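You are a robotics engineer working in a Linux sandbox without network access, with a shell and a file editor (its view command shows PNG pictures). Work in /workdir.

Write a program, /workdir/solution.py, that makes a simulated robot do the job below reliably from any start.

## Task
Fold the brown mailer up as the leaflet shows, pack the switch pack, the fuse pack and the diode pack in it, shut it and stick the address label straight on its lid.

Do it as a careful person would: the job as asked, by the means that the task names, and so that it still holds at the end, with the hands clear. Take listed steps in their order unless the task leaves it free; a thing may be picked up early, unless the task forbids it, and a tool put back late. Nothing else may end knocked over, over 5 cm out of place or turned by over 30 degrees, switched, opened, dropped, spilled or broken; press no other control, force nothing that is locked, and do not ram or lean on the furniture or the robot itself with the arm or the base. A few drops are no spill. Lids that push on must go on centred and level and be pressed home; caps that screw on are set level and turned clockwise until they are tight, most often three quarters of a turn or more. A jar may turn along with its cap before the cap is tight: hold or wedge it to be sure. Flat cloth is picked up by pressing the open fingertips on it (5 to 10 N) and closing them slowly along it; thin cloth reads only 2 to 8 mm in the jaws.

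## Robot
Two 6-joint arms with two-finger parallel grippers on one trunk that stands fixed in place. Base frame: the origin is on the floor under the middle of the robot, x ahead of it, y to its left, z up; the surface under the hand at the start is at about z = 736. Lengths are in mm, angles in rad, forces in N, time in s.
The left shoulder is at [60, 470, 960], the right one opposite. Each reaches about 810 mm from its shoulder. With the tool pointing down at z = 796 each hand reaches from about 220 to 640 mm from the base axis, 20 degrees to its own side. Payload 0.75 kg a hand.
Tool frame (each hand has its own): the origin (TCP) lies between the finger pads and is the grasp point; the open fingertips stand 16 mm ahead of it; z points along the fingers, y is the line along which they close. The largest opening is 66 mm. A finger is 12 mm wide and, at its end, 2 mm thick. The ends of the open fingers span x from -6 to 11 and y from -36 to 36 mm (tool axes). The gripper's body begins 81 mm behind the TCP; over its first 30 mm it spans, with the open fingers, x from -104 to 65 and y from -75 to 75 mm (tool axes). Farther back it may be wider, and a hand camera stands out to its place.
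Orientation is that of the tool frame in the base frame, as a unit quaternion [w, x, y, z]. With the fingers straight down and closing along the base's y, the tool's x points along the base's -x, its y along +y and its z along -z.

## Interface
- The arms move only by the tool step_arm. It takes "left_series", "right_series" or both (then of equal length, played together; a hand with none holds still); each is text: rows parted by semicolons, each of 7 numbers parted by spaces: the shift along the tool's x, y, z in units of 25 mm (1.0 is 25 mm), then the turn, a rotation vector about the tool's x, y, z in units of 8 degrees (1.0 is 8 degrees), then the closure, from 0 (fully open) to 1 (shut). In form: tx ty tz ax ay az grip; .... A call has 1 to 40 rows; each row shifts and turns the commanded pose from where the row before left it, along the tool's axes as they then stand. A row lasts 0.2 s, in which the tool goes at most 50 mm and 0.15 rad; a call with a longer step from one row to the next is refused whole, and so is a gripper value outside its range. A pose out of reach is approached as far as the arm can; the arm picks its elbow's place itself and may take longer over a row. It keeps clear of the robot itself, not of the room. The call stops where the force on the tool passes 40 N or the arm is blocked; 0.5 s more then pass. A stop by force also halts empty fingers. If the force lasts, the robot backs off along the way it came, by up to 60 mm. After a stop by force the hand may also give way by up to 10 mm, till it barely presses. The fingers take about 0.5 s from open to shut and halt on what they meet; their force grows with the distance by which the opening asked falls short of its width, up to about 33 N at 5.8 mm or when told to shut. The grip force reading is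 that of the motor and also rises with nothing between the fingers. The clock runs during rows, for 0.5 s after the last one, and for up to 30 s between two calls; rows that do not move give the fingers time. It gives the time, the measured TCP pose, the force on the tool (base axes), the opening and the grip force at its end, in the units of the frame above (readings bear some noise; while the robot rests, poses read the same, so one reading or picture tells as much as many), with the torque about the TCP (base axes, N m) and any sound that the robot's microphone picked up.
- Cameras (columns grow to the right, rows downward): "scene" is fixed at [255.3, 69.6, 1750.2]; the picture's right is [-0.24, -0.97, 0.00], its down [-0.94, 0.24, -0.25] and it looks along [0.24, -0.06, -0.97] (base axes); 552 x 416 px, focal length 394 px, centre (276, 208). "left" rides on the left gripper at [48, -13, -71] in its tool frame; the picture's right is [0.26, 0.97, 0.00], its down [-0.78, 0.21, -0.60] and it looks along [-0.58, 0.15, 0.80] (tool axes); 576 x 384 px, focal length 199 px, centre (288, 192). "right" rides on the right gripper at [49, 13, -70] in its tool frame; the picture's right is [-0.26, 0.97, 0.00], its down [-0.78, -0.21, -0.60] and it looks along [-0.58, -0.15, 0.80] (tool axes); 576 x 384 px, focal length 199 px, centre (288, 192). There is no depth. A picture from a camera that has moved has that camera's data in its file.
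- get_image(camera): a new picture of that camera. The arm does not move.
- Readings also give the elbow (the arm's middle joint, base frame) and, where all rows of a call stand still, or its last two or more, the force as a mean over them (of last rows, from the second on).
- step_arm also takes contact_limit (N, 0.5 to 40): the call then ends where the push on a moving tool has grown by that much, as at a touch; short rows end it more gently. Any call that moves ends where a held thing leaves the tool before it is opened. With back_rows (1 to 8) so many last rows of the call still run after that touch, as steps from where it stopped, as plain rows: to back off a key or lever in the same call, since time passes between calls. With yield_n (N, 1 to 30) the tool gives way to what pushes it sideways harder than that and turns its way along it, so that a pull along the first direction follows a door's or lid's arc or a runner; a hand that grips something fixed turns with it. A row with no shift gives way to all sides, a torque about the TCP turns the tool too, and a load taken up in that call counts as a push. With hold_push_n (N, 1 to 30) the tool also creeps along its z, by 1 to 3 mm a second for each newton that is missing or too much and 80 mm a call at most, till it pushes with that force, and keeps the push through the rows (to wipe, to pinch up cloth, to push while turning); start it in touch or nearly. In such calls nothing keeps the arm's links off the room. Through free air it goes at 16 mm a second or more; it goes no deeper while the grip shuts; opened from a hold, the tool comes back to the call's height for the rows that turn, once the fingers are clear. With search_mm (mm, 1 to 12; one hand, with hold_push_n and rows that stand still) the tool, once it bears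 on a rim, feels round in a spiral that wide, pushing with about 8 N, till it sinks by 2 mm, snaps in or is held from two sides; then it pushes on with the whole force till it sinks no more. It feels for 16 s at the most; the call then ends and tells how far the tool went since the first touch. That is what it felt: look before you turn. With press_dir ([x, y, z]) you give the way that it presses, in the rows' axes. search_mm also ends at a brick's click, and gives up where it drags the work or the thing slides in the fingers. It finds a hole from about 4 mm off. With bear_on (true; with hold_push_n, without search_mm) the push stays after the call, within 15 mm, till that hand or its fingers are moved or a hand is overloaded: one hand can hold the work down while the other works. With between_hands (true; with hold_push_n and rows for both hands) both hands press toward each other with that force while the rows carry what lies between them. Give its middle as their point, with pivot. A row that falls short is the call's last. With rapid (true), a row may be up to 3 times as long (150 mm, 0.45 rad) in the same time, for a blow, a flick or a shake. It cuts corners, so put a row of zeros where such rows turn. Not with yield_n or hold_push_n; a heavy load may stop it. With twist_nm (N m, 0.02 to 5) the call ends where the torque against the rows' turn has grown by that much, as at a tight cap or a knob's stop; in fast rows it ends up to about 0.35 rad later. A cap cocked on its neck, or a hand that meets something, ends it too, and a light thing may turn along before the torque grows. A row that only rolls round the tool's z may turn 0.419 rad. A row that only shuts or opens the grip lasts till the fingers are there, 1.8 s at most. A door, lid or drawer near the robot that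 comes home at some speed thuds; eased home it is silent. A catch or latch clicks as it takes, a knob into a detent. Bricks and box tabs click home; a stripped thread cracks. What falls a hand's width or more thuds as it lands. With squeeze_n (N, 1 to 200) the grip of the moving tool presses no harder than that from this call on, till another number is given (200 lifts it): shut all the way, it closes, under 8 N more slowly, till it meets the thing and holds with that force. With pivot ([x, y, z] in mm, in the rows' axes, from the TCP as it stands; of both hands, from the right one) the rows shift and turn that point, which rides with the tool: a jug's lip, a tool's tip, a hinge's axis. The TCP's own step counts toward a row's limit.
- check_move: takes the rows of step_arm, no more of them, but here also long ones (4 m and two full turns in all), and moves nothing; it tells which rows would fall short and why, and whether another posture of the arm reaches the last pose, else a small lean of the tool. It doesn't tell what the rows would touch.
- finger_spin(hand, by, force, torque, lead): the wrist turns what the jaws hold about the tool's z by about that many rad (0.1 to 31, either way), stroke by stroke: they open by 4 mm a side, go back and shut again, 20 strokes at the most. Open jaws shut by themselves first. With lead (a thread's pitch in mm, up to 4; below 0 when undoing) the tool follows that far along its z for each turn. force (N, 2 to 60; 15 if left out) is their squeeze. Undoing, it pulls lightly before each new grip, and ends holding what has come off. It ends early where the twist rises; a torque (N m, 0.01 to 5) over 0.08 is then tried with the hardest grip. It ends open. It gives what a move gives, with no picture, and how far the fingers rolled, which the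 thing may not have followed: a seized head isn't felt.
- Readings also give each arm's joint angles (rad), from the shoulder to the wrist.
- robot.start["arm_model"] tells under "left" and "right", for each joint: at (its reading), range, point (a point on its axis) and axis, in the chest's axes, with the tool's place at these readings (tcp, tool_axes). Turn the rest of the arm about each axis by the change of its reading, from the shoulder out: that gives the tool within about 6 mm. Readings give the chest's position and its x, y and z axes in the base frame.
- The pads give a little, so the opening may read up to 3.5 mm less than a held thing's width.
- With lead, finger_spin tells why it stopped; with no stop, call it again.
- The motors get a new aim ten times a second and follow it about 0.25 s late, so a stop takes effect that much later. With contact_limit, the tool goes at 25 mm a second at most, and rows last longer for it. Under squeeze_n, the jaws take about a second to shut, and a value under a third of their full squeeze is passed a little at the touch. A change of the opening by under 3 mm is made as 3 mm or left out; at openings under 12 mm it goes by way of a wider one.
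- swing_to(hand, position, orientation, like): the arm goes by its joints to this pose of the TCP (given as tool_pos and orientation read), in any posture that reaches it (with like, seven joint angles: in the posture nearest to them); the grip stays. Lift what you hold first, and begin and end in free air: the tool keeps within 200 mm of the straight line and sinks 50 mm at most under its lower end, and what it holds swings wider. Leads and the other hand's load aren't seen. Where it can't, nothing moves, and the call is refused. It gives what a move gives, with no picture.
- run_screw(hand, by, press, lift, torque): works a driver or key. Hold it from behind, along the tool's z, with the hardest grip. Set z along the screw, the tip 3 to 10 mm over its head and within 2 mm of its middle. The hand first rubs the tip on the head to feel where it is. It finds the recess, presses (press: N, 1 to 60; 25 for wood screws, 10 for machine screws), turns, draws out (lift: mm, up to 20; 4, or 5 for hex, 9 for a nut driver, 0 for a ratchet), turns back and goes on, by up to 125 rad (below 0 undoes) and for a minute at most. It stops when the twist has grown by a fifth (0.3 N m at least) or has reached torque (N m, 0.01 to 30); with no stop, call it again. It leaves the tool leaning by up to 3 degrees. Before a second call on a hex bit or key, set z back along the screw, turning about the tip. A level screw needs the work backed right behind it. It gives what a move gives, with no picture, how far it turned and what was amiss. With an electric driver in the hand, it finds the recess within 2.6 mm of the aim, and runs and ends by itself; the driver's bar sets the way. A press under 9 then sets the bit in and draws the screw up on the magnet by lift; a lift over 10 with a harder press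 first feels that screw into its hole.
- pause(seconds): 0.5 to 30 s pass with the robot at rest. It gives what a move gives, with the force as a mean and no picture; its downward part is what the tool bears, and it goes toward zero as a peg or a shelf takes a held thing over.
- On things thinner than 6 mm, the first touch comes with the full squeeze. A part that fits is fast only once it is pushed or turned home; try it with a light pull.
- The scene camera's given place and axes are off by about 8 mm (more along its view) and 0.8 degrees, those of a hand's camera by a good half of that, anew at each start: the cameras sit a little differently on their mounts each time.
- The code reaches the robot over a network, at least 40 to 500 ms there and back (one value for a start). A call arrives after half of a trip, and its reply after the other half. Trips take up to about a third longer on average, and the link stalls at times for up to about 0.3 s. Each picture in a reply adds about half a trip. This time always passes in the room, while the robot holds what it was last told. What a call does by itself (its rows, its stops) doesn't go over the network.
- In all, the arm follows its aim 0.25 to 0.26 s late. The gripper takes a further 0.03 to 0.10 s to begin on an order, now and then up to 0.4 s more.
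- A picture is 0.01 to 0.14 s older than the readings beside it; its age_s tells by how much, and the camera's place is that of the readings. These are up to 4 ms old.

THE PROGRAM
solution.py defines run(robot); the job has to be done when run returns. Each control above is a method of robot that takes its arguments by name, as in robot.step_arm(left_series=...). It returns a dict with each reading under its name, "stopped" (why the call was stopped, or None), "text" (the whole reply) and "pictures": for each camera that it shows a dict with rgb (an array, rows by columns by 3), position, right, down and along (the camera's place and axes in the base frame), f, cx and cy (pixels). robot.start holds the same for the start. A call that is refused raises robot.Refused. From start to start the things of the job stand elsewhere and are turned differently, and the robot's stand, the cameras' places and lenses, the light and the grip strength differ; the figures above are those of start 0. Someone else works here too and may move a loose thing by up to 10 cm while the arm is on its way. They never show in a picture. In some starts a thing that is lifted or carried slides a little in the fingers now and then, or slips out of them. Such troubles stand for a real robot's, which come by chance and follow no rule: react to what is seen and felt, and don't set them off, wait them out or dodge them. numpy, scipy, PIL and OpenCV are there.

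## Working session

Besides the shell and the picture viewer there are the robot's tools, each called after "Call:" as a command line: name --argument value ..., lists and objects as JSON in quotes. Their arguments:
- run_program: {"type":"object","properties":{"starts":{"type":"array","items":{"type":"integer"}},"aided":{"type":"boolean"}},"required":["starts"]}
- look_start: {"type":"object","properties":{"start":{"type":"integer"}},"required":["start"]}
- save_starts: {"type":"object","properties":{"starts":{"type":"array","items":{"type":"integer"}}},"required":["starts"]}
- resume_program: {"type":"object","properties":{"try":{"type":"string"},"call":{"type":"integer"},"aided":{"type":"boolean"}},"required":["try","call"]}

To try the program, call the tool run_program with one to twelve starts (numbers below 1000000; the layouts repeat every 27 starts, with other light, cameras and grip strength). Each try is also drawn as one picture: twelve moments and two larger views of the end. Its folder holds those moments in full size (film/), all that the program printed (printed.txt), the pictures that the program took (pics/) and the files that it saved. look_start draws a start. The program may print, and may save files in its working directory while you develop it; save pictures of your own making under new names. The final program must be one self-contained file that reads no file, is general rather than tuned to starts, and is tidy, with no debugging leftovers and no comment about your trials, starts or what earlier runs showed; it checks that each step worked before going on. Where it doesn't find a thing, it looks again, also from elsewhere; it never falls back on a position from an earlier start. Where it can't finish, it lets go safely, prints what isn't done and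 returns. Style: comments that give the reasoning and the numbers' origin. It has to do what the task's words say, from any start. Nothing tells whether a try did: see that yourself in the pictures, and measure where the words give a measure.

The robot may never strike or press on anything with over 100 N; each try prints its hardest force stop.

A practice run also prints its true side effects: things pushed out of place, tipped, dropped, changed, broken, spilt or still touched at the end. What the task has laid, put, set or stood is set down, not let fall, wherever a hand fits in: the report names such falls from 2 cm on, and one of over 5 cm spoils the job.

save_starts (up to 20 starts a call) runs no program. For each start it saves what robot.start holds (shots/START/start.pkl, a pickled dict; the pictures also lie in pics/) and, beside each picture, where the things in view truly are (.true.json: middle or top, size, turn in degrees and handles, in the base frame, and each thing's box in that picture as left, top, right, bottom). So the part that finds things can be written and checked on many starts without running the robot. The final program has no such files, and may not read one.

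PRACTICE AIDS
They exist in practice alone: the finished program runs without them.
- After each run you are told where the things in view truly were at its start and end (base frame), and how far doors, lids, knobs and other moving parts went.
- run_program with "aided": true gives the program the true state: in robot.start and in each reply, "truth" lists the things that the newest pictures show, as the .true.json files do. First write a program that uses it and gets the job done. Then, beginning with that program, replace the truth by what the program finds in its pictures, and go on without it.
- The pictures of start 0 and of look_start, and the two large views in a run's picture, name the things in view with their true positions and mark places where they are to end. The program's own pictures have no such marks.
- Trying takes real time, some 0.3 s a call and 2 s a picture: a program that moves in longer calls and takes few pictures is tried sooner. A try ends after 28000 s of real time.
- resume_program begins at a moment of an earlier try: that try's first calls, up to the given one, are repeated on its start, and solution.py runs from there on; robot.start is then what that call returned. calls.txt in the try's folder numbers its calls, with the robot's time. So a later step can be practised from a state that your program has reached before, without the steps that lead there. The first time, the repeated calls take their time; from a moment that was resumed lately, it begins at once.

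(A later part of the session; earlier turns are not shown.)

Call:
run_program --starts '[7,2]' --aided true

```text
start 7: the program ran to its end; ended at 498 s after 189 calls; force stops 0; side effects: none; picture: runs/005_start7/film.png
truly, at the start (base frame, mm): brown mailer middle [351.0, -141.0, 742.0], turned -96.0 degrees; switch pack middle [277.0, 38.0, 749.0], turned -58.0 degrees; brown mailer inside top [355.0, -141.0, 744.0], turned -96.0 degrees; fuse pack middle [323.0, 204.0, 749.0], turned -1.0 degrees; diode pack middle [436.0, 105.0, 749.0], turned -26.0 degrees; address label middle [576.0, 47.0, 816.0], turned -91.0 degrees; brown mailer right outer wall middle [339.0, -255.0, 742.0], turned to -0.0 degrees (shut 90.0, open 0.0); brown mailer right back ear middle [422.0, -252.0, 742.0], turned to 0.0 degrees (shut 90.0, open 0.0); brown mailer right wall top middle [336.0, -290.0, 742.0], turned to -0.0 degrees (shut 90.0, open 0.0); brown mailer back wall middle [434.0, -150.0, 742.0], turned to -0.0 degrees (shut 90.0, open 0.0); brown mailer right front ear middle [259.0, -234.0, 742.0], turned to -0.0 degrees (shut 90.0, open 0.0); brown mailer front wall middle [269.0, -132.0, 742.0], turned to 0.0 degrees (shut 90.0, open 0.0); brown mailer right inner wall middle [332.0, -324.0, 742.0], turned to -0.0 degrees (shut 90.0, open 0.0); brown mailer left inner wall middle [371.0, 42.0, 742.0], turned to -0.0 degrees (shut 90.0, open 0.0); brown mailer right lid wing middle [505.0, -253.0, 742.0], turned to 0.0 degrees (shut 90.0, open 0.0); brown mailer lid middle [515.0, -158.0, 742.0], turned to -0.0 degrees (shut 90.0, open 0.0)
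truly, at the end (base frame, mm): brown mailer middle [351.0, -141.0, 742.0], turned -96.0 degrees; switch pack middle [277.0, 38.0, 749.0], turned -58.0 degrees; brown mailer inside top [355.0, -141.0, 744.0], turned -96.0 degrees; fuse pack middle [323.0, 204.0, 749.0], turned -1.0 degrees; diode pack middle [436.0, 105.0, 749.0], turned -26.0 degrees; address label middle [576.0, 47.0, 816.0], turned -91.0 degrees; thumb screw middle [417.0, -625.0, 799.0], turned -95.0 degrees; brown mailer left inner wall middle [371.0, 42.0, 742.0], turned to -0.0 degrees (shut 90.0, open 0.0); brown mailer left wall top middle [367.0, 8.0, 742.0], turned to -0.0 degrees (shut 90.0, open 0.0); brown mailer right inner wall middle [332.0, -324.0, 742.0], turned to -0.0 degrees (shut 90.0, open 0.0); brown mailer right wall top middle [336.0, -290.0, 742.0], turned to -0.0 degrees (shut 90.0, open 0.0); brown mailer left outer wall middle [363.0, -27.0, 742.0], turned to -0.0 degrees (shut 90.0, open 0.0); brown mailer left front ear middle [281.0, -31.0, 742.0], turned to -0.0 degrees (shut 90.0, open 0.0); case cover middle [423.0, -728.0, 800.0], turned -95.0 degrees; brown mailer right outer wall middle [339.0, -255.0, 742.0], turned to -0.0 degrees (shut 90.0, open 0.0); grip clip middle [474.0, -696.0, 784.0], turned -95.0 degrees
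truly, parts that move: brown mailer right outer wall turns from 90 (shut) to 0 (open) degrees: -0 at the start, -0 to -0 on the way, -0 at the end; brown mailer right back ear turns from 90 (shut) to 0 (open) degrees: 0 at the start, 0 to 0 on the way, 0 at the end; brown mailer right wall top turns from 90 (shut) to 0 (open) degrees: -0 at the start, -0 to -0 on the way, -0 at the end; brown mailer back wall turns from 90 (shut) to 0 (open) degrees: -0 at the start, -0 to -0 on the way, -0 at the end; brown mailer right front ear turns from 90 (shut) to 0 (open) degrees: -0 at the start, -0 to -0 on the way, -0 at the end; brown mailer front wall turns from 90 (shut) to 0 (open) degrees: 0 at the start, 0 to 0 on the way, 0 at the end; brown mailer right inner wall turns from 90 (shut) to 0 (open) degrees: -0 at the start, -0 to -0 on the way, -0 at the end; brown mailer left inner wall turns from 90 (shut) to 0 (open) degrees: -0 at the start, -0 to -0 on the way, -0 at the end

start 2: the program ran to its end; ended at 432 s after 189 calls; force stops 0; side effects: none; picture: runs/005_start2/film.png
truly, at the start (base frame, mm): brown mailer middle [334.0, -116.0, 747.0], turned -86.0 degrees; switch pack middle [418.0, 158.0, 754.0], turned 167.0 degrees; brown mailer inside top [338.0, -116.0, 749.0], turned -86.0 degrees; fuse pack middle [510.0, 154.0, 754.0], turned 154.0 degrees; diode pack middle [340.0, 193.0, 754.0], turned -176.0 degrees; address label middle [586.0, 145.0, 821.0], turned -88.0 degrees; brown mailer back wall middle [417.0, -110.0, 747.0], turned to -0.0 degrees (shut 90.0, open 0.0); brown mailer front wall middle [251.0, -123.0, 747.0], turned to 0.0 degrees (shut 90.0, open 0.0); brown mailer left outer wall middle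 [325.0, -2.0, 747.0], turned to -0.0 degrees (shut 90.0, open 0.0); brown mailer left back ear middle [407.0, -8.0, 747.0], turned to 0.0 degrees (shut 90.0, open 0.0); brown mailer left front ear middle [244.0, -21.0, 747.0], turned to -0.0 degrees (shut 90.0, open 0.0); brown mailer left wall top middle [322.0, 33.0, 747.0], turned to -0.0 degrees (shut 90.0, open 0.0); brown mailer right outer wall middle [343.0, -231.0, 747.0], turned to -0.0 degrees (shut 90.0, open 0.0); brown mailer right back ear middle [423.0, -212.0, 747.0], turned to 0.0 degrees (shut 90.0, open 0.0); brown mailer right front ear middle [260.0, -225.0, 747.0], turned to -0.0 degrees (shut 90.0, open 0.0); brown mailer lid middle [498.0, -104.0, 747.0], turned to -0.0 degrees (shut 90.0, open 0.0)
truly, at the end (base frame, mm): brown mailer middle [334.0, -116.0, 747.0], turned -86.0 degrees; switch pack middle [418.0, 158.0, 754.0], turned 167.0 degrees; brown mailer inside top [338.0, -116.0, 749.0], turned -86.0 degrees; fuse pack middle [510.0, 154.0, 754.0], turned 154.0 degrees; diode pack middle [340.0, 193.0, 754.0], turned -176.0 degrees; address label middle [586.0, 145.0, 821.0], turned -88.0 degrees; thumb screw middle [322.0, -543.0, 804.0], turned -104.0 degrees; case cover middle [312.0, -645.0, 805.0], turned -104.0 degrees; brown mailer left inner wall middle [319.0, 67.0, 747.0], turned to -0.0 degrees (shut 90.0, open 0.0); grip clip middle [367.0, -622.0, 789.0], turned -104.0 degrees; brown mailer left wall top middle [322.0, 33.0, 747.0], turned to -0.0 degrees (shut 90.0, open 0.0); thumb screw middle [288.0, -681.0, 804.0], turned -104.0 degrees; brown mailer left outer wall middle [325.0, -2.0, 747.0], turned to -0.0 degrees (shut 90.0, open 0.0); torch body middle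 [312.0, -645.0, 783.0], turned -104.0 degrees; brown mailer right inner wall middle [348.0, -300.0, 747.0], turned to -0.0 degrees (shut 90.0, open 0.0); brown mailer left back ear middle [407.0, -8.0, 747.0], turned to 0.0 degrees (shut 90.0, open 0.0)
truly, parts that move: brown mailer back wall turns from 90 (shut) to 0 (open) degrees: -0 at the start, -0 to -0 on the way, -0 at the end; brown mailer front wall turns from 90 (shut) to 0 (open) degrees: 0 at the start, 0 to 0 on the way, 0 at the end; brown mailer left outer wall turns from 90 (shut) to 0 (open) degrees: -0 at the start, -0 to -0 on the way, -0 at the end; brown mailer left back ear turns from 90 (shut) to 0 (open) degrees: 0 at the start, 0 to 0 on the way, 0 at the end; brown mailer left front ear turns from 90 (shut) to 0 (open) degrees: -0 at the start, -0 to -0 on the way, -0 at the end; brown mailer left wall top turns from 90 (shut) to 0 (open) degrees: -0 at the start, -0 to -0 on the way, -0 at the end; brown mailer right outer wall turns from 90 (shut) to 0 (open) degrees: -0 at the start, -0 to -0 on the way, -0 at the end; brown mailer right back ear turns from 90 (shut) to 0 (open) degrees: 0 at the start, 0 to 0 on the way, 0 at the end
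```

```bash
cd /workdir; cat > dev/cal1.py <<'E'
import sys; sys.path.insert(0,'/workdir/dev'); sys.path.insert(0,'/workdir')
src=open('/workdir/dev/rect0.py').read()
exec(src[:src.index('S=3.5')])
from tru import truth
out={}
for s in (7,2):
    m=truth(s)['brown mailer']; Rm=Rz(m['yaw']); pm=np.array(m['centre'])+[0,0,1.5]
    L=[e for e in pickle.load(open(f'/workdir/runs/005_start{s}/log.pkl','rb')) if 'cam' in e]
    for h in('right','left'):
        D=[]
        for e in L:
            if e['cam']!=h: continue
            pic=e['pic']; T0=cam0(pic); T,n,r,_=fit(pic,T0); T,n,r,_=fit(pic,T)
            rd=e['read']; p=np.array(rd[h+'_tool_pos']); R=q2R(rd[h+'_orientation'])
            D.append(dict(n=n,r=r,p=p,R=R,cmd=e['cmd'][h],q=ik(h,p,R),qr=rd[h+'_joint angles'],C0=(Rm@T0[0],Rm@T0[1]+pm),C=(Rm@T[0],Rm@T[1]+pm),f=rd[h+'_mean force'],w=rd[h+'_gripper_width']))
        out[s,h]=D
        print(s,h,[(int(d['n']),round(float(d['r']),2)) for d in D][:12])
        print(' mount',np.mean([d['R'].T@(d['C0'][1]-d['p']) for d in D],0),np.std([d['R'].T@(d['C0'][1]-d['p']) for d in D],0))
        print(' cmd err',np.mean([d['p']-d['cmd'][0] for d in D],0),np.std([d['p']-d['cmd'][0] for d in D],0))
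        print(' q err',np.array([1000*(d['q']-ik(h,*d['cmd'])) for d in D])[::9].round().tolist())
pickle.dump(out,open('/workdir/dev/cal1.pkl','wb'))
E
python3 dev/cal1.py
```

```text
7 right [(251, 0.27), (194, 0.24), (280, 0.24), (315, 0.24), (215, 0.22), (206, 0.24), (401, 0.23), (327, 0.28), (193, 0.23), (225, 0.24), (177, 0.24), (269, 0.24)]
 mount [ 48.7  13.8 -70.8] [0.2 0.2 0.2]
 cmd err [ 0.6  0.3 -2.6] [1.5 1.5 6.3]
 q err [[2.0, -7.0, -10.0, 6.0, 7.0, -14.0], [-1.0, 27.0, -8.0, -3.0, 8.0, 1.0], [6.0, 18.0, -6.0, -3.0, 3.0, 1.0], [-4.0, -11.0, 4.0, -4.0, -2.0, 7.0], [-7.0, 19.0, -10.0, -5.0, 5.0, 2.0]]
7 left [(326, 0.24), (325, 0.24), (263, 0.24), (364, 0.24), (368, 0.24), (243, 0.24), (463, 0.27), (253, 0.23), (443, 0.24), (316, 0.24), (336, 0.25), (321, 0.24)]
 mount [ 47.3 -13.4 -71.3] [0.2 0.2 0.1]
 cmd err [-0.   1.8 -6. ] [1.7 1.8 9.9]
 q err [[3.0, -9.0, 8.0, 6.0, 0.0, -6.0], [3.0, -9.0, 2.0, 4.0, 11.0, -2.0], [3.0, -9.0, 7.0, -1.0, 0.0, 1.0], [5.0, -9.0, 1.0, 5.0, 21.0, -5.0], [-1.0, 25.0, 11.0, -3.0, -3.0, 6.0]]
2 right [(254, 0.25), (190, 0.23), (251, 0.25), (283, 0.24), (274, 0.21), (224, 0.2), (246, 0.25), (397, 0.25), (385, 0.3), (245, 0.25), (223, 0.24), (324, 0.25)]
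 mount [ 48.7  13.8 -70.8] [0.2 0.2 0.2]
 cmd err [ 0.3  0.3 -2. ] [1.3 1.6 6.1]
 q err [[3.0, -7.0, -8.0, 4.0, 6.0, -12.0], [-4.0, 13.0, -4.0, 15.0, -5.0, -18.0], [2.0, -9.0, 5.0, 2.0, -0.0, 4.0], [-3.0, 7.0, -9.0, 6.0, 2.0, -4.0], [-6.0, 23.0, -6.0, -1.0, 2.0, -4.0]]
2 left [(326, 0.25), (296, 0.24), (465, 0.26), (231, 0.24), (407, 0.24), (282, 0.24), (294, 0.23), (232, 0.22), (347, 0.22), (374, 0.23), (286, 0.22), (288, 0.24)]
 mount [ 47.3 -13.4 -71.3] [0.2 0.1 0.2]
 cmd err [ 0.4  1.5 -6.9] [1.7 1.5 9.1]
 q err [[4.0, -11.0, 11.0, 2.0, 2.0, -3.0], [-2.0, 23.0, -3.0, 6.0, 2.0, -8.0], [6.0, 31.0, -15.0, 12.0, 13.0, 3.0], [3.0, -8.0, 0.0, 7.0, 7.0, 5.0], [1.0, 31.0, 9.0, -3.0, -9.0, 6.0]]
```

```bash
cd /workdir; cat > dev/cal2.py <<'E'
import sys; sys.path.insert(0,'/workdir/dev')
from base import *
from scipy.optimize import least_squares
out=pickle.load(open('/workdir/dev/cal1.pkl','rb'))
def grav(h,q):
    p,R,P,A=fk(h,q,True)
    M=[(.79,P[1]+(P[2]-P[1])*.68,1),(.74,P[2]+(P[3]-P[2])*.63,2),(.95,P[3]+R@[-10,0,80],5)]
    return np.array([sum(A[j]@np.cross(c-P[j],[0,0,-9.81e-3*m]) for m,c,k in M if j<=k) for j in range(6)])
for (s,h),D in out.items():
    D=[d for d in D if d['n']>150 and d['r']<.35]
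    for d in D:
        d['g']=grav(h,d['q']); d['e']=ik(h,*d['cmd'])-d['q']
    mR=D[0]['R'].T@D[0]['C0'][0]; mp=np.mean([d['R'].T@(d['C0'][1]-d['p']) for d in D],0)
    def model(x,d,use):
        dq=x[:6]+use[0]*x[12:18]*d['g']+use[1]*x[18:24]*np.tanh(d['g']/.03)+use[2]*x[24:30]*np.tanh(d['e']/.002)+use[3]*x[30:36]*(d['q']-[0,.7,1.4,0,1,0])+use[5]*(x[42:48]*np.sin(d['q'])+x[48:54]*np.cos(d['q']))
        p,R=fk(h,d['q']+dq); B=rv(use[4]*x[36:39]); p=B@(p-SH[h])+SH[h]+use[4]*x[39:42]*300; R=B@R
        return R@rv(x[6:9])@mR,p+R@(mp+x[9:12]*300)
    for use in([0,0,0,0,0,0],[1,0,0,0,0,0],[0,1,0,0,0,0],[1,1,0,0,0,0],[1,1,1,0,0,0],[1,1,1,1,0,0],[1,1,1,0,1,0],[1,1,1,0,0,1],[1,1,1,1,1,1]):
        def res(x):
            r=[]
            for d in D:
                R,p=model(x,d,use); tip=mR.T@(np.array([0,0,16])-mp)
                r.append(np.r_[(d['C'][1]+d['C'][0]@tip)-(p+R@tip),logR(d['C'][0]@R.T)*200])
            return np.r_[np.ravel(r),x*30]
        r=least_squares(res,np.zeros(54),loss='soft_l1'); E=r.fun[:-54].reshape(-1,6)
        print(s,h,len(D),use,E[:,:3].std(0),np.degrees(E[:,3:].std(0)/200).round(2).tolist())
        if use==[1,1,1,0,0,0]: print('    ',[(r.x[a:a+6]*1000).round().astype(int).tolist() for a in(0,6,12,18,24)])
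E
python3 dev/cal2.py
```

```text
7 right 45 [0, 0, 0, 0, 0, 0] [0.7 0.8 0.7] [0.24, 0.19, 0.16]
7 right 45 [1, 0, 0, 0, 0, 0] [0.7 0.7 0.6] [0.22, 0.24, 0.16]
7 right 45 [0, 1, 0, 0, 0, 0] [0.7 0.7 0.7] [0.24, 0.21, 0.17]
7 right 45 [1, 1, 0, 0, 0, 0] [0.7 0.7 0.6] [0.23, 0.24, 0.17]
7 right 45 [1, 1, 1, 0, 0, 0] [0.7 0.7 0.6] [0.23, 0.23, 0.17]
     [[-25, -5, -2, 68, -3, 17], [-3, -6, 16, 14, 9, -9], [0, 0, 4, 5, 1, -8], [0, -5, -2, 1, -1, 0], [0, 1, 1, 0, 0, 0]]
7 right 45 [1, 1, 1, 1, 0, 0] [0.6 0.7 0.6] [0.23, 0.23, 0.16]
7 right 45 [1, 1, 1, 0, 1, 0] [0.4 0.7 0.3] [0.16, 0.12, 0.14]
7 right 45 [1, 1, 1, 0, 0, 1] [0.6 0.7 0.6] [0.24, 0.23, 0.14]
7 right 45 [1, 1, 1, 1, 1, 1] [0.4 0.6 0.3] [0.16, 0.12, 0.12]
7 left 45 [0, 0, 0, 0, 0, 0] [0.5 0.9 0.6] [0.13, 0.19, 0.08]
7 left 45 [1, 0, 0, 0, 0, 0] [0.5 0.8 0.6] [0.15, 0.15, 0.08]
7 left 45 [0, 1, 0, 0, 0, 0] [0.5 0.9 0.6] [0.13, 0.18, 0.07]
7 left 45 [1, 1, 0, 0, 0, 0] [0.5 0.8 0.6] [0.15, 0.15, 0.08]
7 left 45 [1, 1, 1, 0, 0, 0] [0.5 0.8 0.5] [0.15, 0.14, 0.08]
     [[-4, -9, 4, -12, -30, 12], [-1, -3, 9, 18, 10, -1], [0, 1, 2, 9, -1, 8], [0, -9, 4, -1, 0, -1], [0, 0, 0, 1, 1, 0]]
7 left 45 [1, 1, 1, 1, 0, 0] [0.5 0.7 0.5] [0.16, 0.14, 0.08]
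7 left 45 [1, 1, 1, 0, 1, 0] [0.5 0.5 0.5] [0.12, 0.11, 0.08]
7 left 45 [1, 1, 1, 0, 0, 1] [0.5 0.7 0.5] [0.16, 0.14, 0.08]
7 left 45 [1, 1, 1, 1, 1, 1] [0.4 0.4 0.4] [0.12, 0.11, 0.08]
2 right 45 [0, 0, 0, 0, 0, 0] [0.9 0.8 0.7] [0.22, 0.16, 0.1]
2 right 45 [1, 0, 0, 0, 0, 0] [0.8 0.7 0.5] [0.24, 0.16, 0.1]
2 right 45 [0, 1, 0, 0, 0, 0] [0.9 0.7 0.7] [0.22, 0.15, 0.1]
2 right 45 [1, 1, 0, 0, 0, 0] [0.8 0.7 0.5] [0.24, 0.16, 0.1]
2 right 45 [1, 1, 1, 0, 0, 0] [0.8 0.7 0.5] [0.24, 0.16, 0.1]
     [[-9, 9, -6, 9, 37, 9], [-1, -2, 9, 4, 1, 8], [0, -1, -3, -4, 2, -2], [0, 9, -6, 0, 0, 0], [0, 0, 0, 0, 0, 0]]
2 right 45 [1, 1, 1, 1, 0, 0] [0.5 0.5 0.5] [0.21, 0.15, 0.13]
2 right 45 [1, 1, 1, 0, 1, 0] [0.4 0.5 0.3] [0.15, 0.15, 0.09]
2 right 45 [1, 1, 1, 0, 0, 1] [0.5 0.5 0.4] [0.21, 0.15, 0.14]
2 right 45 [1, 1, 1, 1, 1, 1] [0.4 0.5 0.3] [0.14, 0.14, 0.08]
2 left 45 [0, 0, 0, 0, 0, 0] [0.6 1.3 0.5] [0.31, 0.19, 0.15]
2 left 45 [1, 0, 0, 0, 0, 0] [0.6 1.3 0.5] [0.34, 0.2, 0.13]
2 left 45 [0, 1, 0, 0, 0, 0] [0.6 1.3 0.5] [0.32, 0.18, 0.12]
2 left 45 [1, 1, 0, 0, 0, 0] [0.6 1.3 0.5] [0.34, 0.19, 0.13]
2 left 45 [1, 1, 1, 0, 0, 0] [0.6 1.2 0.5] [0.35, 0.19, 0.13]
     [[-7, 8, -5, 27, 20, -14], [-9, -3, -11, 8, -23, -5], [0, 0, -3, -4, 2, 1], [0, 8, -5, 0, 0, 2], [-1, 0, 0, 0, -1, 0]]
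2 left 45 [1, 1, 1, 1, 0, 0] [0.6 1.  0.4] [0.33, 0.19, 0.17]
2 left 45 [1, 1, 1, 0, 1, 0] [0.4 0.5 0.4] [0.13, 0.14, 0.05]
2 left 45 [1, 1, 1, 0, 0, 1] [0.6 1.  0.4] [0.33, 0.19, 0.17]
2 left 45 [1, 1, 1, 1, 1, 1] [0.4 0.4 0.4] [0.12, 0.14, 0.06]
```

```bash
cd /workdir; cat > dev/cal3.py <<'E'
src=open('/workdir/dev/cal2.py').read(); exec(src[:src.index('for (s,h),D')])
np.set_printoptions(precision=2)
for s in (7,2):
    L=[e for e in pickle.load(open(f'/workdir/runs/005_start{s}/log.pkl','rb')) if 'cam' not in e]
    for h in('right','left'):
        Q=[];E=[];G=[];T=[];C=[]
        for e in L:
            rd=e['read']; q=ik(h,np.array(rd[h+'_tool_pos']),q2R(rd[h+'_orientation'])); c=ik(h,*e['cmd'][h])
            if C and abs(c-C[-1]).max()<1e-6: continue
            p,R,P,A=fk(h,q,True); F=np.array(rd[h+'_mean force']); M=np.array(rd[h+'_ft_torque'])
            Q+=[q];C+=[c];E+=[c-q];G+=[grav(h,q)];T+=[[A[j]@(np.cross(p-P[j],F)/1000+M) for j in range(6)]]
        Q,E,G,T=map(np.array,(Q,E,G,T)); d=np.diff(Q,axis=0); E=E[1:]*1000;G=G[1:];T=T[1:]
        print(s,h)
        for j in range(6):
            ok=abs(d[:,j])>.08; sg=np.sign(d[ok,j]); g=G[ok,j]; A=np.c_[sg*0+1,sg,g,sg*abs(g)]
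            x=np.linalg.lstsq(A,E[ok,j],rcond=1e-6)[0]; y=np.linalg.lstsq(A,T[ok,j],rcond=1e-6)[0]
            print('  j',j,'e[1,sg,g,sg|g|]',x,'res %.1f'%(A@x-E[ok,j]).std(),' tau',y,'kp %.0f'%(-1000*np.polyfit(E[ok,j],T[ok,j],1)[0]),'g %.2f'%abs(g).mean())
E
python3 dev/cal3.py
```

```text
Traceback (most recent call last):
  File "/workdir/dev/cal3.py", line 10, in <module>
    p,R,P,A=fk(h,q,True); F=np.array(rd[h+'_mean force']); M=np.array(rd[h+'_ft_torque'])
                                     ~~^^^^^^^^^^^^^^^^^
KeyError: 'right_mean force'
```

```bash
cd /workdir; sed -i "s/rd\[h+'_mean force'\]/rd[h+'_wrist_force']/" dev/cal3.py; python3 dev/cal3.py
```

```text
7 right
  j 0 e[1,sg,g,sg|g|] [0.32 2.33 0.   0.  ] res 2.6  tau [-0.01 -0.31  0.    0.  ] kp 80 g 0.00
  j 1 e[1,sg,g,sg|g|] [ 8.51 13.84 -2.34  0.59] res 2.4  tau [-2.06 -2.43  0.32  0.31] kp -15 g 7.48
  j 2 e[1,sg,g,sg|g|] [-4.73  7.32  2.38 -0.54] res 4.2  tau [ 2.39 -2.53 -0.58 -0.24] kp 386 g 3.63
  j 3 e[1,sg,g,sg|g|] [ 0.93  1.68 23.33  8.37] res 5.4  tau [ 0.    0.09 -0.18 -0.68] kp -1 g 0.15
  j 4 e[1,sg,g,sg|g|] [-1.02  3.8   6.88  6.39] res 3.1  tau [ 0.02  1.87 -0.63 -2.59] kp -176 g 0.12
  j 5 e[1,sg,g,sg|g|] [  2.48   3.48 -15.5   28.27] res 6.8  tau [-0.01 -0.02 -0.06 -0.33] kp 4 g 0.02
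7 left
  j 0 e[1,sg,g,sg|g|] [-0.84  2.71  0.    0.  ] res 1.4  tau [-0.05 -0.39  0.    0.  ] kp 115 g 0.00
  j 1 e[1,sg,g,sg|g|] [ 9.9   7.19 -2.34  1.6 ] res 2.6  tau [-5.22 -7.45  0.61  0.78] kp -4 g 8.97
  j 2 e[1,sg,g,sg|g|] [-3.21  8.    0.71 -0.33] res 5.3  tau [-4.78  6.92  1.19 -2.48] kp 310 g 4.01
  j 3 e[1,sg,g,sg|g|] [-6.71  5.53  6.75 -5.37] res 4.4  tau [-0.03 -0.06  0.41  0.55] kp -1 g 0.22
  j 4 e[1,sg,g,sg|g|] [-2.76  2.68 -0.63  7.17] res 5.3  tau [-0.73  1.94  3.73 -6.19] kp -116 g 0.17
  j 5 e[1,sg,g,sg|g|] [  1.     3.35 -17.73 -16.48] res 4.6  tau [ 0.    0.   -0.09 -0.67] kp -0 g 0.02
2 right
  j 0 e[1,sg,g,sg|g|] [2.24 1.57 0.   0.  ] res 3.7  tau [ 0.02 -0.13  0.    0.  ] kp 36 g 0.00
  j 1 e[1,sg,g,sg|g|] [16.32 21.92 -2.89 -0.51] res 3.2  tau [ 0.13 -0.78  0.05  0.18] kp -40 g 7.50
  j 2 e[1,sg,g,sg|g|] [-17.97  29.68   5.43  -6.31] res 5.6  tau [ 1.23  0.53 -0.32 -1.17] kp 340 g 3.64
  j 3 e[1,sg,g,sg|g|] [-3.06  0.74 28.19 14.71] res 6.0  tau [-0.02 -0.   -0.42  0.05] kp 14 g 0.16
  j 4 e[1,sg,g,sg|g|] [-1.23  1.6  21.2  22.2 ] res 4.8  tau [-0.07  1.93  0.68 -0.98] kp -100 g 0.14
  j 5 e[1,sg,g,sg|g|] [ 8.53  2.77 -0.4  22.98] res 7.2  tau [-0.   -0.02 -0.04 -0.34] kp 2 g 0.02
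2 left
  j 0 e[1,sg,g,sg|g|] [-1.46  2.53  0.    0.  ] res 1.3  tau [0.4  0.12 0.   0.  ] kp -15 g 0.00
  j 1 e[1,sg,g,sg|g|] [44.   37.84 -6.09 -1.7 ] res 3.2  tau [-5.67 -5.54  0.7   0.58] kp -12 g 9.06
  j 2 e[1,sg,g,sg|g|] [-28.84  29.29   7.83  -6.02] res 6.8  tau [-1.18  2.94  0.31 -1.63] kp 175 g 4.00
  j 3 e[1,sg,g,sg|g|] [-3.87  2.41  4.57 -3.19] res 3.6  tau [-0.07  0.04  0.13  0.04] kp 7 g 0.22
  j 4 e[1,sg,g,sg|g|] [-3.36 -0.19  1.87 10.85] res 4.9  tau [-0.11  1.51  3.32 -0.76] kp 29 g 0.15
  j 5 e[1,sg,g,sg|g|] [  0.22   2.83 -22.05  47.71] res 3.4  tau [-0.01 -0.02  0.12 -0.36] kp 5 g 0.02
```

```bash
cd /workdir
cat > solution.py <<'E'
import sys; sys.path.insert(0,'/workdir/dev')
from base import *
def run(robot):
    b=Bot(robot)
    try:
        h='right'
        b.go(h,[380,-200,820],DOWN,g=1,settle=4)
        for d,n in(([0,0,-2],5),([0,0,2],16),([0,0,-2],16),([2,0,0],8),([-2,0,0],8),([0,2,0],8),([0,-2,0],10)):
            for i in range(n): b.go(h,b.cmd[h][0]+d,settle=1)
        b.go(h,[380,-200,772],settle=3)
        for i in range(18): b.go(h,b.cmd[h][0]+[0,0,-2],settle=2)
        b.go(h,[350,-30,900],DOWN,settle=2)
        b.go('left',[350,70,915],frame([0,-1,-.0],[0,0,-1])@Ry(-0),g=0,settle=5)
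        for g in(1,0):
            for a in range(-120,181,30)[::1 if g else -1]:
                b.go(h,R=DOWN@Rz(-a),g=g,settle=4); b.look('left')
    finally: b.save()
E
python3 -c "
import sys; sys.path.insert(0,'/workdir/dev')
from base import *
np.set_printoptions(precision=2)
for z,x in (([0,-1,0],[0,0,-1]),([0,-1,-.3],[0,0,-1]),([0.5,-1,-.8],[0,0,-1])):
  R=frame(z,x); p=np.array([310,35,890]); print(ik('left',p,R),p+R@[48,-13,-71],R@[-.58,.15,.8])
"; sed -i "s/\[350,70,915\],frame(\[0,-1,-.0\],\[0,0,-1\])@Ry(-0)/[325,20,885],frame([.5,-1,-.9],[0,0,-1])/" solution.py
```

```text
[-0.76  0.83  1.91 -2.28  1.3   2.84] [297. 106. 842.] [ 0.15 -0.8   0.58]
[-0.77  0.66  1.91 -2.11  0.93  2.64] [297.   116.8  864.43] [ 0.15 -0.93  0.33]
[-1.02  0.48  1.94 -2.84  0.24  2.9 ] [260.06 105.81 892.28] [ 0.58 -0.82  0.01]
```

Call:
run_program --starts '[7]' --aided true

```text
start 7: the program ran to its end; ended at 205 s after 137 calls; force stops 0; side effects: none; picture: runs/006_start7/film.png
truly, at the start (base frame, mm): brown mailer middle [351.0, -141.0, 742.0], turned -96.0 degrees; switch pack middle [277.0, 38.0, 749.0], turned -58.0 degrees; brown mailer inside top [355.0, -141.0, 744.0], turned -96.0 degrees; fuse pack middle [323.0, 204.0, 749.0], turned -1.0 degrees; diode pack middle [436.0, 105.0, 749.0], turned -26.0 degrees; address label middle [576.0, 47.0, 816.0], turned -91.0 degrees; brown mailer right outer wall middle [339.0, -255.0, 742.0], turned to -0.0 degrees (shut 90.0, open 0.0); brown mailer right back ear middle [422.0, -252.0, 742.0], turned to 0.0 degrees (shut 90.0, open 0.0); brown mailer right wall top middle [336.0, -290.0, 742.0], turned to -0.0 degrees (shut 90.0, open 0.0); brown mailer back wall middle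 [434.0, -150.0, 742.0], turned to -0.0 degrees (shut 90.0, open 0.0); brown mailer right front ear middle [259.0, -234.0, 742.0], turned to -0.0 degrees (shut 90.0, open 0.0); brown mailer front wall middle [269.0, -132.0, 742.0], turned to 0.0 degrees (shut 90.0, open 0.0); brown mailer right inner wall middle [332.0, -324.0, 742.0], turned to -0.0 degrees (shut 90.0, open 0.0); brown mailer left inner wall middle [371.0, 42.0, 742.0], turned to -0.0 degrees (shut 90.0, open 0.0); brown mailer right lid wing middle [505.0, -253.0, 742.0], turned to 0.0 degrees (shut 90.0, open 0.0); brown mailer lid middle [515.0, -158.0, 742.0], turned to -0.0 degrees (shut 90.0, open 0.0)
truly, at the end (base frame, mm): brown mailer middle [353.0, -135.0, 743.0], turned -96.0 degrees; switch pack middle [277.0, 38.0, 749.0], turned -58.0 degrees; brown mailer inside top [357.0, -135.0, 744.0], turned -96.0 degrees; fuse pack middle [323.0, 204.0, 749.0], turned -1.0 degrees; diode pack middle [436.0, 105.0, 749.0], turned -26.0 degrees; address label middle [576.0, 47.0, 816.0], turned -91.0 degrees; brown mailer left outer wall middle [366.0, -21.0, 743.0], turned to 0.0 degrees (shut 90.0, open 0.0); brown mailer left wall top middle [370.0, 14.0, 743.0], turned to 0.0 degrees (shut 90.0, open 0.0); brown mailer left front ear middle [284.0, -24.0, 743.0], turned to 0.0 degrees (shut 90.0, open 0.0); brown mailer left inner wall middle [374.0, 48.0, 743.0], turned to 0.0 degrees (shut 90.0, open 0.0); brown mailer left back ear middle [446.0, -42.0, 743.0], turned to 0.0 degrees (shut 90.0, open 0.0); brown mailer front wall middle [271.0, -126.0, 743.0], turned to 0.0 degrees (shut 90.0, open 0.0); brown mailer back wall middle [436.0, -144.0, 743.0], turned to 0.0 degrees (shut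 90.0, open 0.0); brown mailer left lid wing middle [527.0, -59.0, 743.0], turned to 0.0 degrees (shut 90.0, open 0.0); brown mailer lid middle [517.0, -153.0, 743.0], turned to -0.0 degrees (shut 90.0, open 0.0); brown mailer right front ear middle [261.0, -228.0, 743.0], turned to 0.0 degrees (shut 90.0, open 0.0)
truly, parts that move: brown mailer right outer wall turns from 90 (shut) to 0 (open) degrees: -0 at the start, -0 to -0 on the way, 0 at the end; brown mailer right back ear turns from 90 (shut) to 0 (open) degrees: 0 at the start, 0 to 0 on the way, 0 at the end; brown mailer right wall top turns from 90 (shut) to 0 (open) degrees: -0 at the start, -0 to -0 on the way, -0 at the end; brown mailer back wall turns from 90 (shut) to 0 (open) degrees: -0 at the start, -0 to -0 on the way, 0 at the end; brown mailer right front ear turns from 90 (shut) to 0 (open) degrees: -0 at the start, -0 to -0 on the way, 0 at the end; brown mailer front wall turns from 90 (shut) to 0 (open) degrees: 0 at the start, 0 to 0 on the way, 0 at the end; brown mailer right inner wall turns from 90 (shut) to 0 (open) degrees: -0 at the start, -0 to -0 on the way, -0 at the end; brown mailer left inner wall turns from 90 (shut) to 0 (open) degrees: -0 at the start, -0 to -0 on the way, 0 at the end
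```

```bash
cd /workdir; python3 - <<'E'
import sys; sys.path.insert(0,'/workdir/dev')
from base import *
L=[e for e in pickle.load(open('runs/006_start7/log.pkl','rb')) if 'cam' not in e]
h='right'
for i,e in enumerate(L[:92]):
    if i%2 and i<72: continue
    rd=e['read']; p=np.array(rd[h+'_tool_pos']); q=ik(h,p,q2R(rd[h+'_orientation'])); c=ik(h,*e['cmd'][h])
    print(i,*e['cmd'][h][0].astype(int),'|',*p,'|',*((c-q)*1000).round().astype(int),'|',*np.round(rd[h+'_wrist_force']).astype(int))
E
python3 dev/sheet.py 4 .7 $(ls runs/006_start7/pics/*left.png | tail -n +2| awk 'NR%2')
```

```text
0 380 -200 820 | 382.9 -196.5 827.2 | -2 8 16 1 -14 -3 | 2 2 5
2 380 -200 816 | 382.9 -196.5 822.9 | -3 7 17 3 -15 -5 | 1 2 5
4 380 -200 812 | 382.8 -196.6 819.3 | -3 8 16 3 -16 -5 | 2 1 4
6 380 -200 812 | 383.0 -196.4 817.0 | -3 3 16 3 -10 -5 | 2 3 2
8 380 -200 816 | 380.9 -198.2 816.1 | -3 -4 8 4 -4 -5 | 6 5 0
10 380 -200 820 | 381.0 -198.8 815.6 | -1 -14 5 2 7 -1 | 5 4 -4
12 380 -200 824 | 378.9 -200.3 815.4 | -2 -21 0 1 9 0 | 5 5 -6
14 380 -200 828 | 378.3 -200.9 817.7 | -1 -24 -1 0 10 1 | 4 4 -6
16 380 -200 832 | 377.2 -201.7 820.8 | -2 -24 -5 2 9 -1 | 1 2 -8
18 380 -200 836 | 376.6 -202.0 824.9 | -2 -23 -7 0 8 0 | 0 0 -8
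20 380 -200 840 | 376.6 -202.5 828.4 | -1 -24 -7 1 7 1 | 0 0 -8
22 380 -200 840 | 376.7 -202.4 829.7 | -1 -22 -5 1 3 -1 | 3 2 -5
24 380 -200 836 | 377.7 -201.6 829.8 | -1 -13 -3 0 1 0 | 2 1 -3
26 380 -200 832 | 379.5 -200.2 830.0 | -1 -6 1 1 -1 -1 | 2 2 0
28 380 -200 828 | 381.0 -198.9 829.8 | -2 3 3 3 0 -3 | 3 3 3
30 380 -200 824 | 382.4 -197.5 829.8 | -2 10 7 2 -2 -3 | 2 2 5
32 380 -200 820 | 383.1 -197.3 827.4 | -1 13 8 2 -4 -2 | 2 2 6
34 380 -200 816 | 383.1 -197.3 823.3 | -1 13 8 2 -4 -2 | 2 2 4
36 380 -200 812 | 383.1 -197.3 819.0 | -1 13 7 2 -3 -2 | 2 1 5
38 382 -200 810 | 382.9 -198.3 814.7 | -3 11 0 2 0 -2 | -6 -5 2
40 386 -200 810 | 386.2 -198.5 814.1 | -3 13 -6 2 7 -2 | -10 -7 2
42 390 -200 810 | 389.2 -198.6 813.9 | -4 12 -6 1 3 -2 | -9 -6 0
44 394 -200 810 | 393.6 -198.6 813.7 | -3 11 -5 0 3 -2 | -9 -7 2
46 394 -200 810 | 395.7 -198.9 813.7 | 0 7 2 0 0 0 | -1 -2 2
48 390 -200 810 | 392.7 -199.4 811.9 | 3 0 7 -1 -2 4 | 5 4 2
50 386 -200 810 | 387.5 -200.4 808.2 | 2 -8 7 2 -3 3 | 7 5 0
52 382 -200 810 | 383.1 -200.5 805.3 | 2 -15 8 1 -1 4 | 8 6 -2
54 380 -198 810 | 379.7 -199.2 804.0 | 1 -16 3 1 2 1 | 6 5 -2
56 380 -194 810 | 378.4 -196.7 804.3 | 2 -9 -9 1 9 2 | -3 -4 -5
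58 380 -190 810 | 379.4 -192.3 806.8 | 2 -4 -7 2 7 1 | -5 -5 -3
60 380 -186 810 | 380.2 -187.0 809.9 | 2 3 -6 1 7 3 | -7 -6 0
62 380 -186 810 | 380.9 -184.6 811.6 | 0 3 2 -2 2 1 | -1 -1 1
64 380 -190 810 | 381.2 -187.1 810.9 | -4 -3 10 1 -2 -3 | 5 5 0
66 380 -194 810 | 379.3 -192.4 807.2 | -4 -10 6 1 -2 -2 | 6 6 -1
68 380 -198 810 | 378.8 -197.0 804.5 | -4 -15 4 1 3 -5 | 8 8 -2
70 380 -202 810 | 378.3 -202.0 802.0 | -3 -23 7 0 -2 -1 | 9 8 -6
72 380 -200 772 | 384.2 -198.3 778.8 | 3 14 5 2 -2 3 | 2 1 5
73 380 -200 770 | 383.8 -198.3 775.8 | 2 11 6 2 -2 2 | 0 0 5
74 380 -200 768 | 383.3 -198.1 773.6 | 1 10 6 0 -4 3 | -2 -1 4
75 380 -200 766 | 383.3 -198.3 771.7 | 2 11 5 0 -3 4 | -1 -1 4
76 380 -200 764 | 383.8 -197.4 771.0 | 0 14 6 2 -2 1 | 1 1 3
77 380 -200 762 | 383.6 -197.8 768.7 | 1 13 5 0 -3 3 | 2 0 5
78 380 -200 760 | 383.9 -197.4 766.7 | 1 12 7 0 -4 3 | 2 1 5
79 380 -200 758 | 383.7 -197.4 765.0 | 1 13 6 0 -4 1 | 1 0 4
80 380 -200 756 | 384.0 -197.5 762.6 | 1 12 8 2 -6 -1 | 0 0 5
81 380 -200 754 | 383.6 -197.6 760.8 | 0 13 6 2 -5 -1 | 2 1 5
82 380 -200 752 | 383.7 -197.7 758.5 | 1 13 5 0 -2 1 | 1 1 6
83 380 -200 750 | 383.9 -197.4 758.1 | 1 17 5 2 -5 -1 | 1 0 7
84 380 -200 748 | 384.1 -197.3 758.1 | 1 21 6 2 -10 -1 | 0 -2 11
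85 380 -200 746 | 384.3 -197.2 758.1 | 1 27 4 2 -11 0 | -3 -3 16
86 380 -200 744 | 384.8 -197.2 757.9 | 2 30 5 2 -16 0 | -6 -6 21
87 380 -200 742 | 385.1 -196.9 757.9 | 2 36 4 1 -17 1 | -8 -7 23
88 380 -200 740 | 385.3 -196.5 757.9 | 1 41 3 1 -19 1 | -7 -7 28
89 380 -200 738 | 385.6 -196.2 757.9 | 2 46 4 -1 -22 3 | -10 -8 32
90 380 -200 736 | 386.0 -196.0 758.0 | 2 51 2 -2 -24 4 | -10 -8 32
91 350 -30 900 | 351.2 -31.1 902.8 | 1 12 -12 5 10 -2 | -10 -16 -1
```

View /workdir/v/s.png

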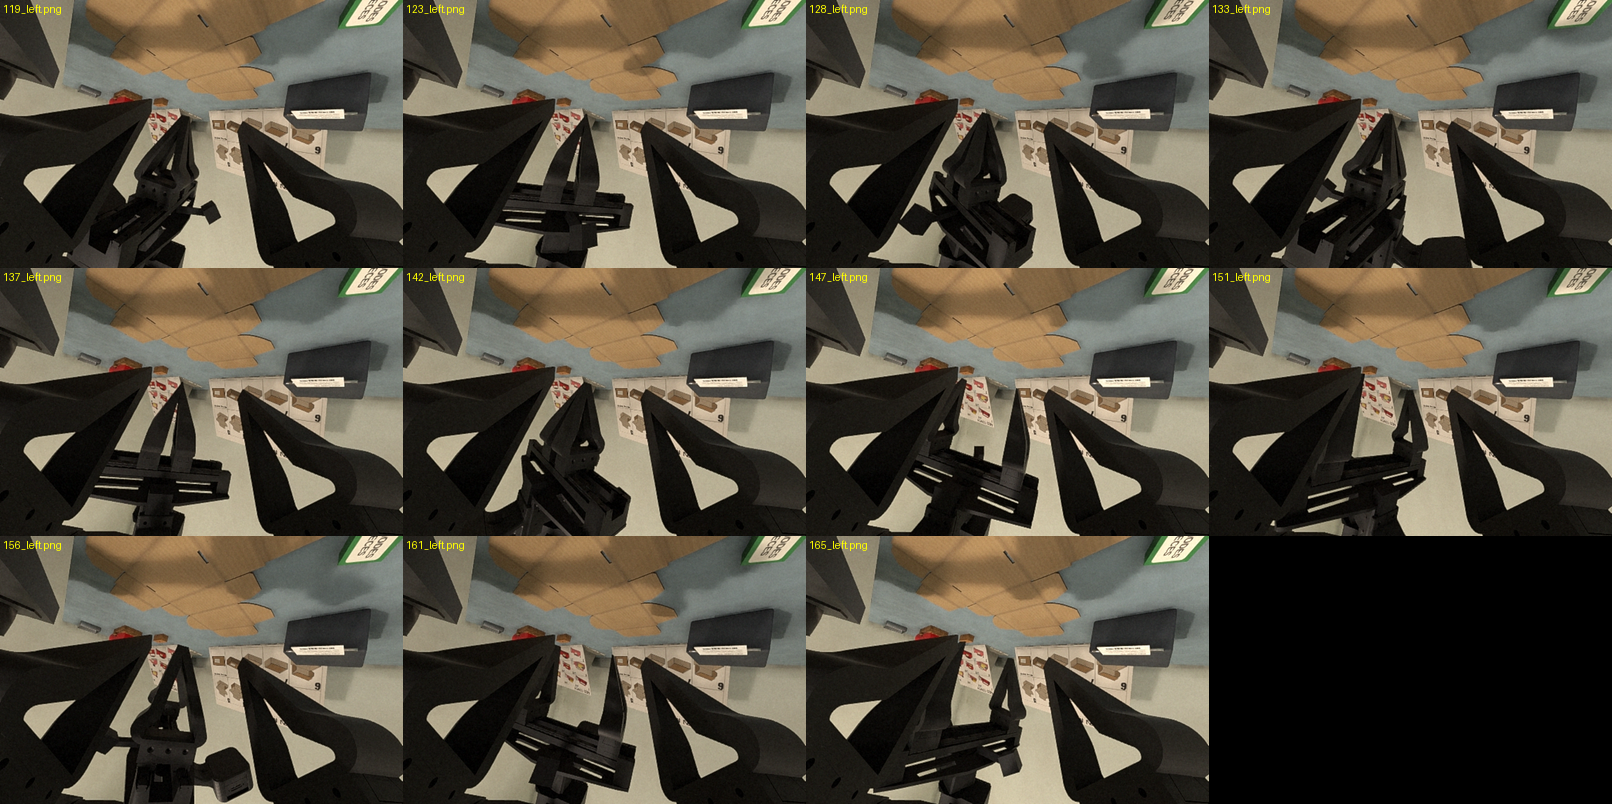

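```bash
cd /workdir; cat > dev/cal4.py <<'E'
src=open('/workdir/dev/cal2.py').read(); exec(src[:src.index('for (s,h),D')])
import cv2
CAL={}
def tool(h,x,q):
    p,R=fk(h,q+x[:6]+x[18:24]*grav(h,q)); B=rv(x[12:15]); return B@(p-SH[h])+SH[h]+x[15:18]*300,B@R
for (s,h),D in out.items():
    mR=D[0]['R'].T@D[0]['C0'][0]; mp=np.mean([d['R'].T@(d['C0'][1]-d['p']) for d in D],0)
    def res(x):
        r=[]
        for d in D:
            p,R=tool(h,x,d['q']); R,p=R@rv(x[6:9])@mR,p+R@(mp+x[9:12]*300); tip=mR.T@(np.array([0,0,16])-mp)
            r.append(np.r_[(d['C'][1]+d['C'][0]@tip)-(p+R@tip),logR(d['C'][0]@R.T)*200])
        return np.r_[np.ravel(r),x*np.r_[[15]*6,[60]*3,[40]*3,[60]*6,[200]*6]]
    x=least_squares(res,np.zeros(24),loss='soft_l1').x
    CAL[s,h]=(x,rv(x[6:9])@mR,mp+x[9:12]*300)
    print(s,h,'dq',x[:6]*1000,'mr',x[6:9]*1000,'mp',x[9:12]*300,'B',x[12:15]*1000,x[15:18]*300,'sag',x[18:]*1000)
pickle.dump(CAL,open('/workdir/dev/cal4.pkl','wb'))
L=[e for e in pickle.load(open('/workdir/runs/006_start7/log.pkl','rb')) if 'cam' in e]
def tp(e,h): rd=e['read']; q=ik(h,np.array(rd[h+'_tool_pos']),q2R(rd[h+'_orientation'])); j=rd[h+'_joint angles']; q=q if j[5]>0 else q*[1,1,1,1,-1,1]+[0,0,0,np.pi,0,np.pi]; return tool(h,CAL[7,h][0],q)
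ims=[]
for sel in(L[:11],L[11:]):
    print(sel[0]['read']['right_gripper_width'])
    for ax in(0,1):
        best=[]
        for e in sel:
            p,R=tp(e,'left'); Rc,pc=R@CAL[7,'left'][1],p+R@CAL[7,'left'][2]; p,R=tp(e,'right'); Rc,pc=R.T@Rc,R.T@(pc-p); best.append((abs(pc[ax]),Rc,pc,e['pic']))
        _,Rc,pc,pic=min(best,key=lambda t:t[0]); print(pc)
        S=4; a,z=np.meshgrid(np.arange(-110,90,1/S),np.arange(-130,25,1/S)); X=np.zeros(a.shape+(3,)); X[...,ax]=a; X[...,2]=z
        c=(X-pc)@Rc; u=(c[...,:2]/c[...,2:]*pic['f']+[pic['cx']-.5,pic['cy']-.5]).astype(np.float32)
        im=cv2.remap((255*(pic['rgb']/255)**.6).astype(np.uint8),u,None,cv2.INTER_CUBIC)
        for v in range(-100,91,10): im[::2,min(799,(v+110)*S)]=(255,0,0) if v%50==0 else (0,160,255)
        for v in range(-120,25,10): im[(v+130)*S,::2]=(255,0,0) if v%50==0 else (0,160,255)
        ims.append(im)
cv2.imwrite('/workdir/v/s.png',np.vstack([np.hstack(ims[:2]),np.hstack(ims[2:])])[...,::-1])
E
python3 dev/cal4.py
```

```text
7 right dq [-16.9 -10.    0.9  62.9  -1.8  39. ] mr [-2.4 -5.8  1.9] mp [ 4.3  2.1 -1.9] B [ 2.5  8.2 -1. ] [ 0.7 -3.5  1.3] sag [-0.   0.1  0.4  0.8  1.3 -0.4]
7 left dq [  2.1 -17.2   4.7 -12.5 -26.7  25.8] mr [-1.6 -2.8  0.6] mp [ 5.4  2.7 -1. ] B [6.5 4.5 0.1] [-4.1 -0.5  0.5] sag [-0.   0.5  0.  -0.4 -0.9  0.6]
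2 right dq [-8.2 -7.8 -6.1  6.8 33.6 16.8] mr [-0.1 -2.3  1.1] mp [1.5 0.1 3.1] B [-2.9  8.8 -0.5] [ 3.   2.4 -0. ] sag [-0.   0.1 -0.2  0.5  1.3 -0.2]
2 left dq [-17.9 -13.9   3.6  27.   12.9 -34.8] mr [-10.3  -3.7  -0.9] mp [ 2.5 -7.   0. ] B [ 6.8  5.2 -1.1] [8.6 0.8 0.1] sag [-0.   0.3 -0.3  0.2 -1.2  0.6]
0.0
[ 17.1 156.4  -7.4]
[156.3 -16.4  -6.3]
65.6
[ 15.3 156.2  -6.4]
[-156.2   14.9   -6.1]
```

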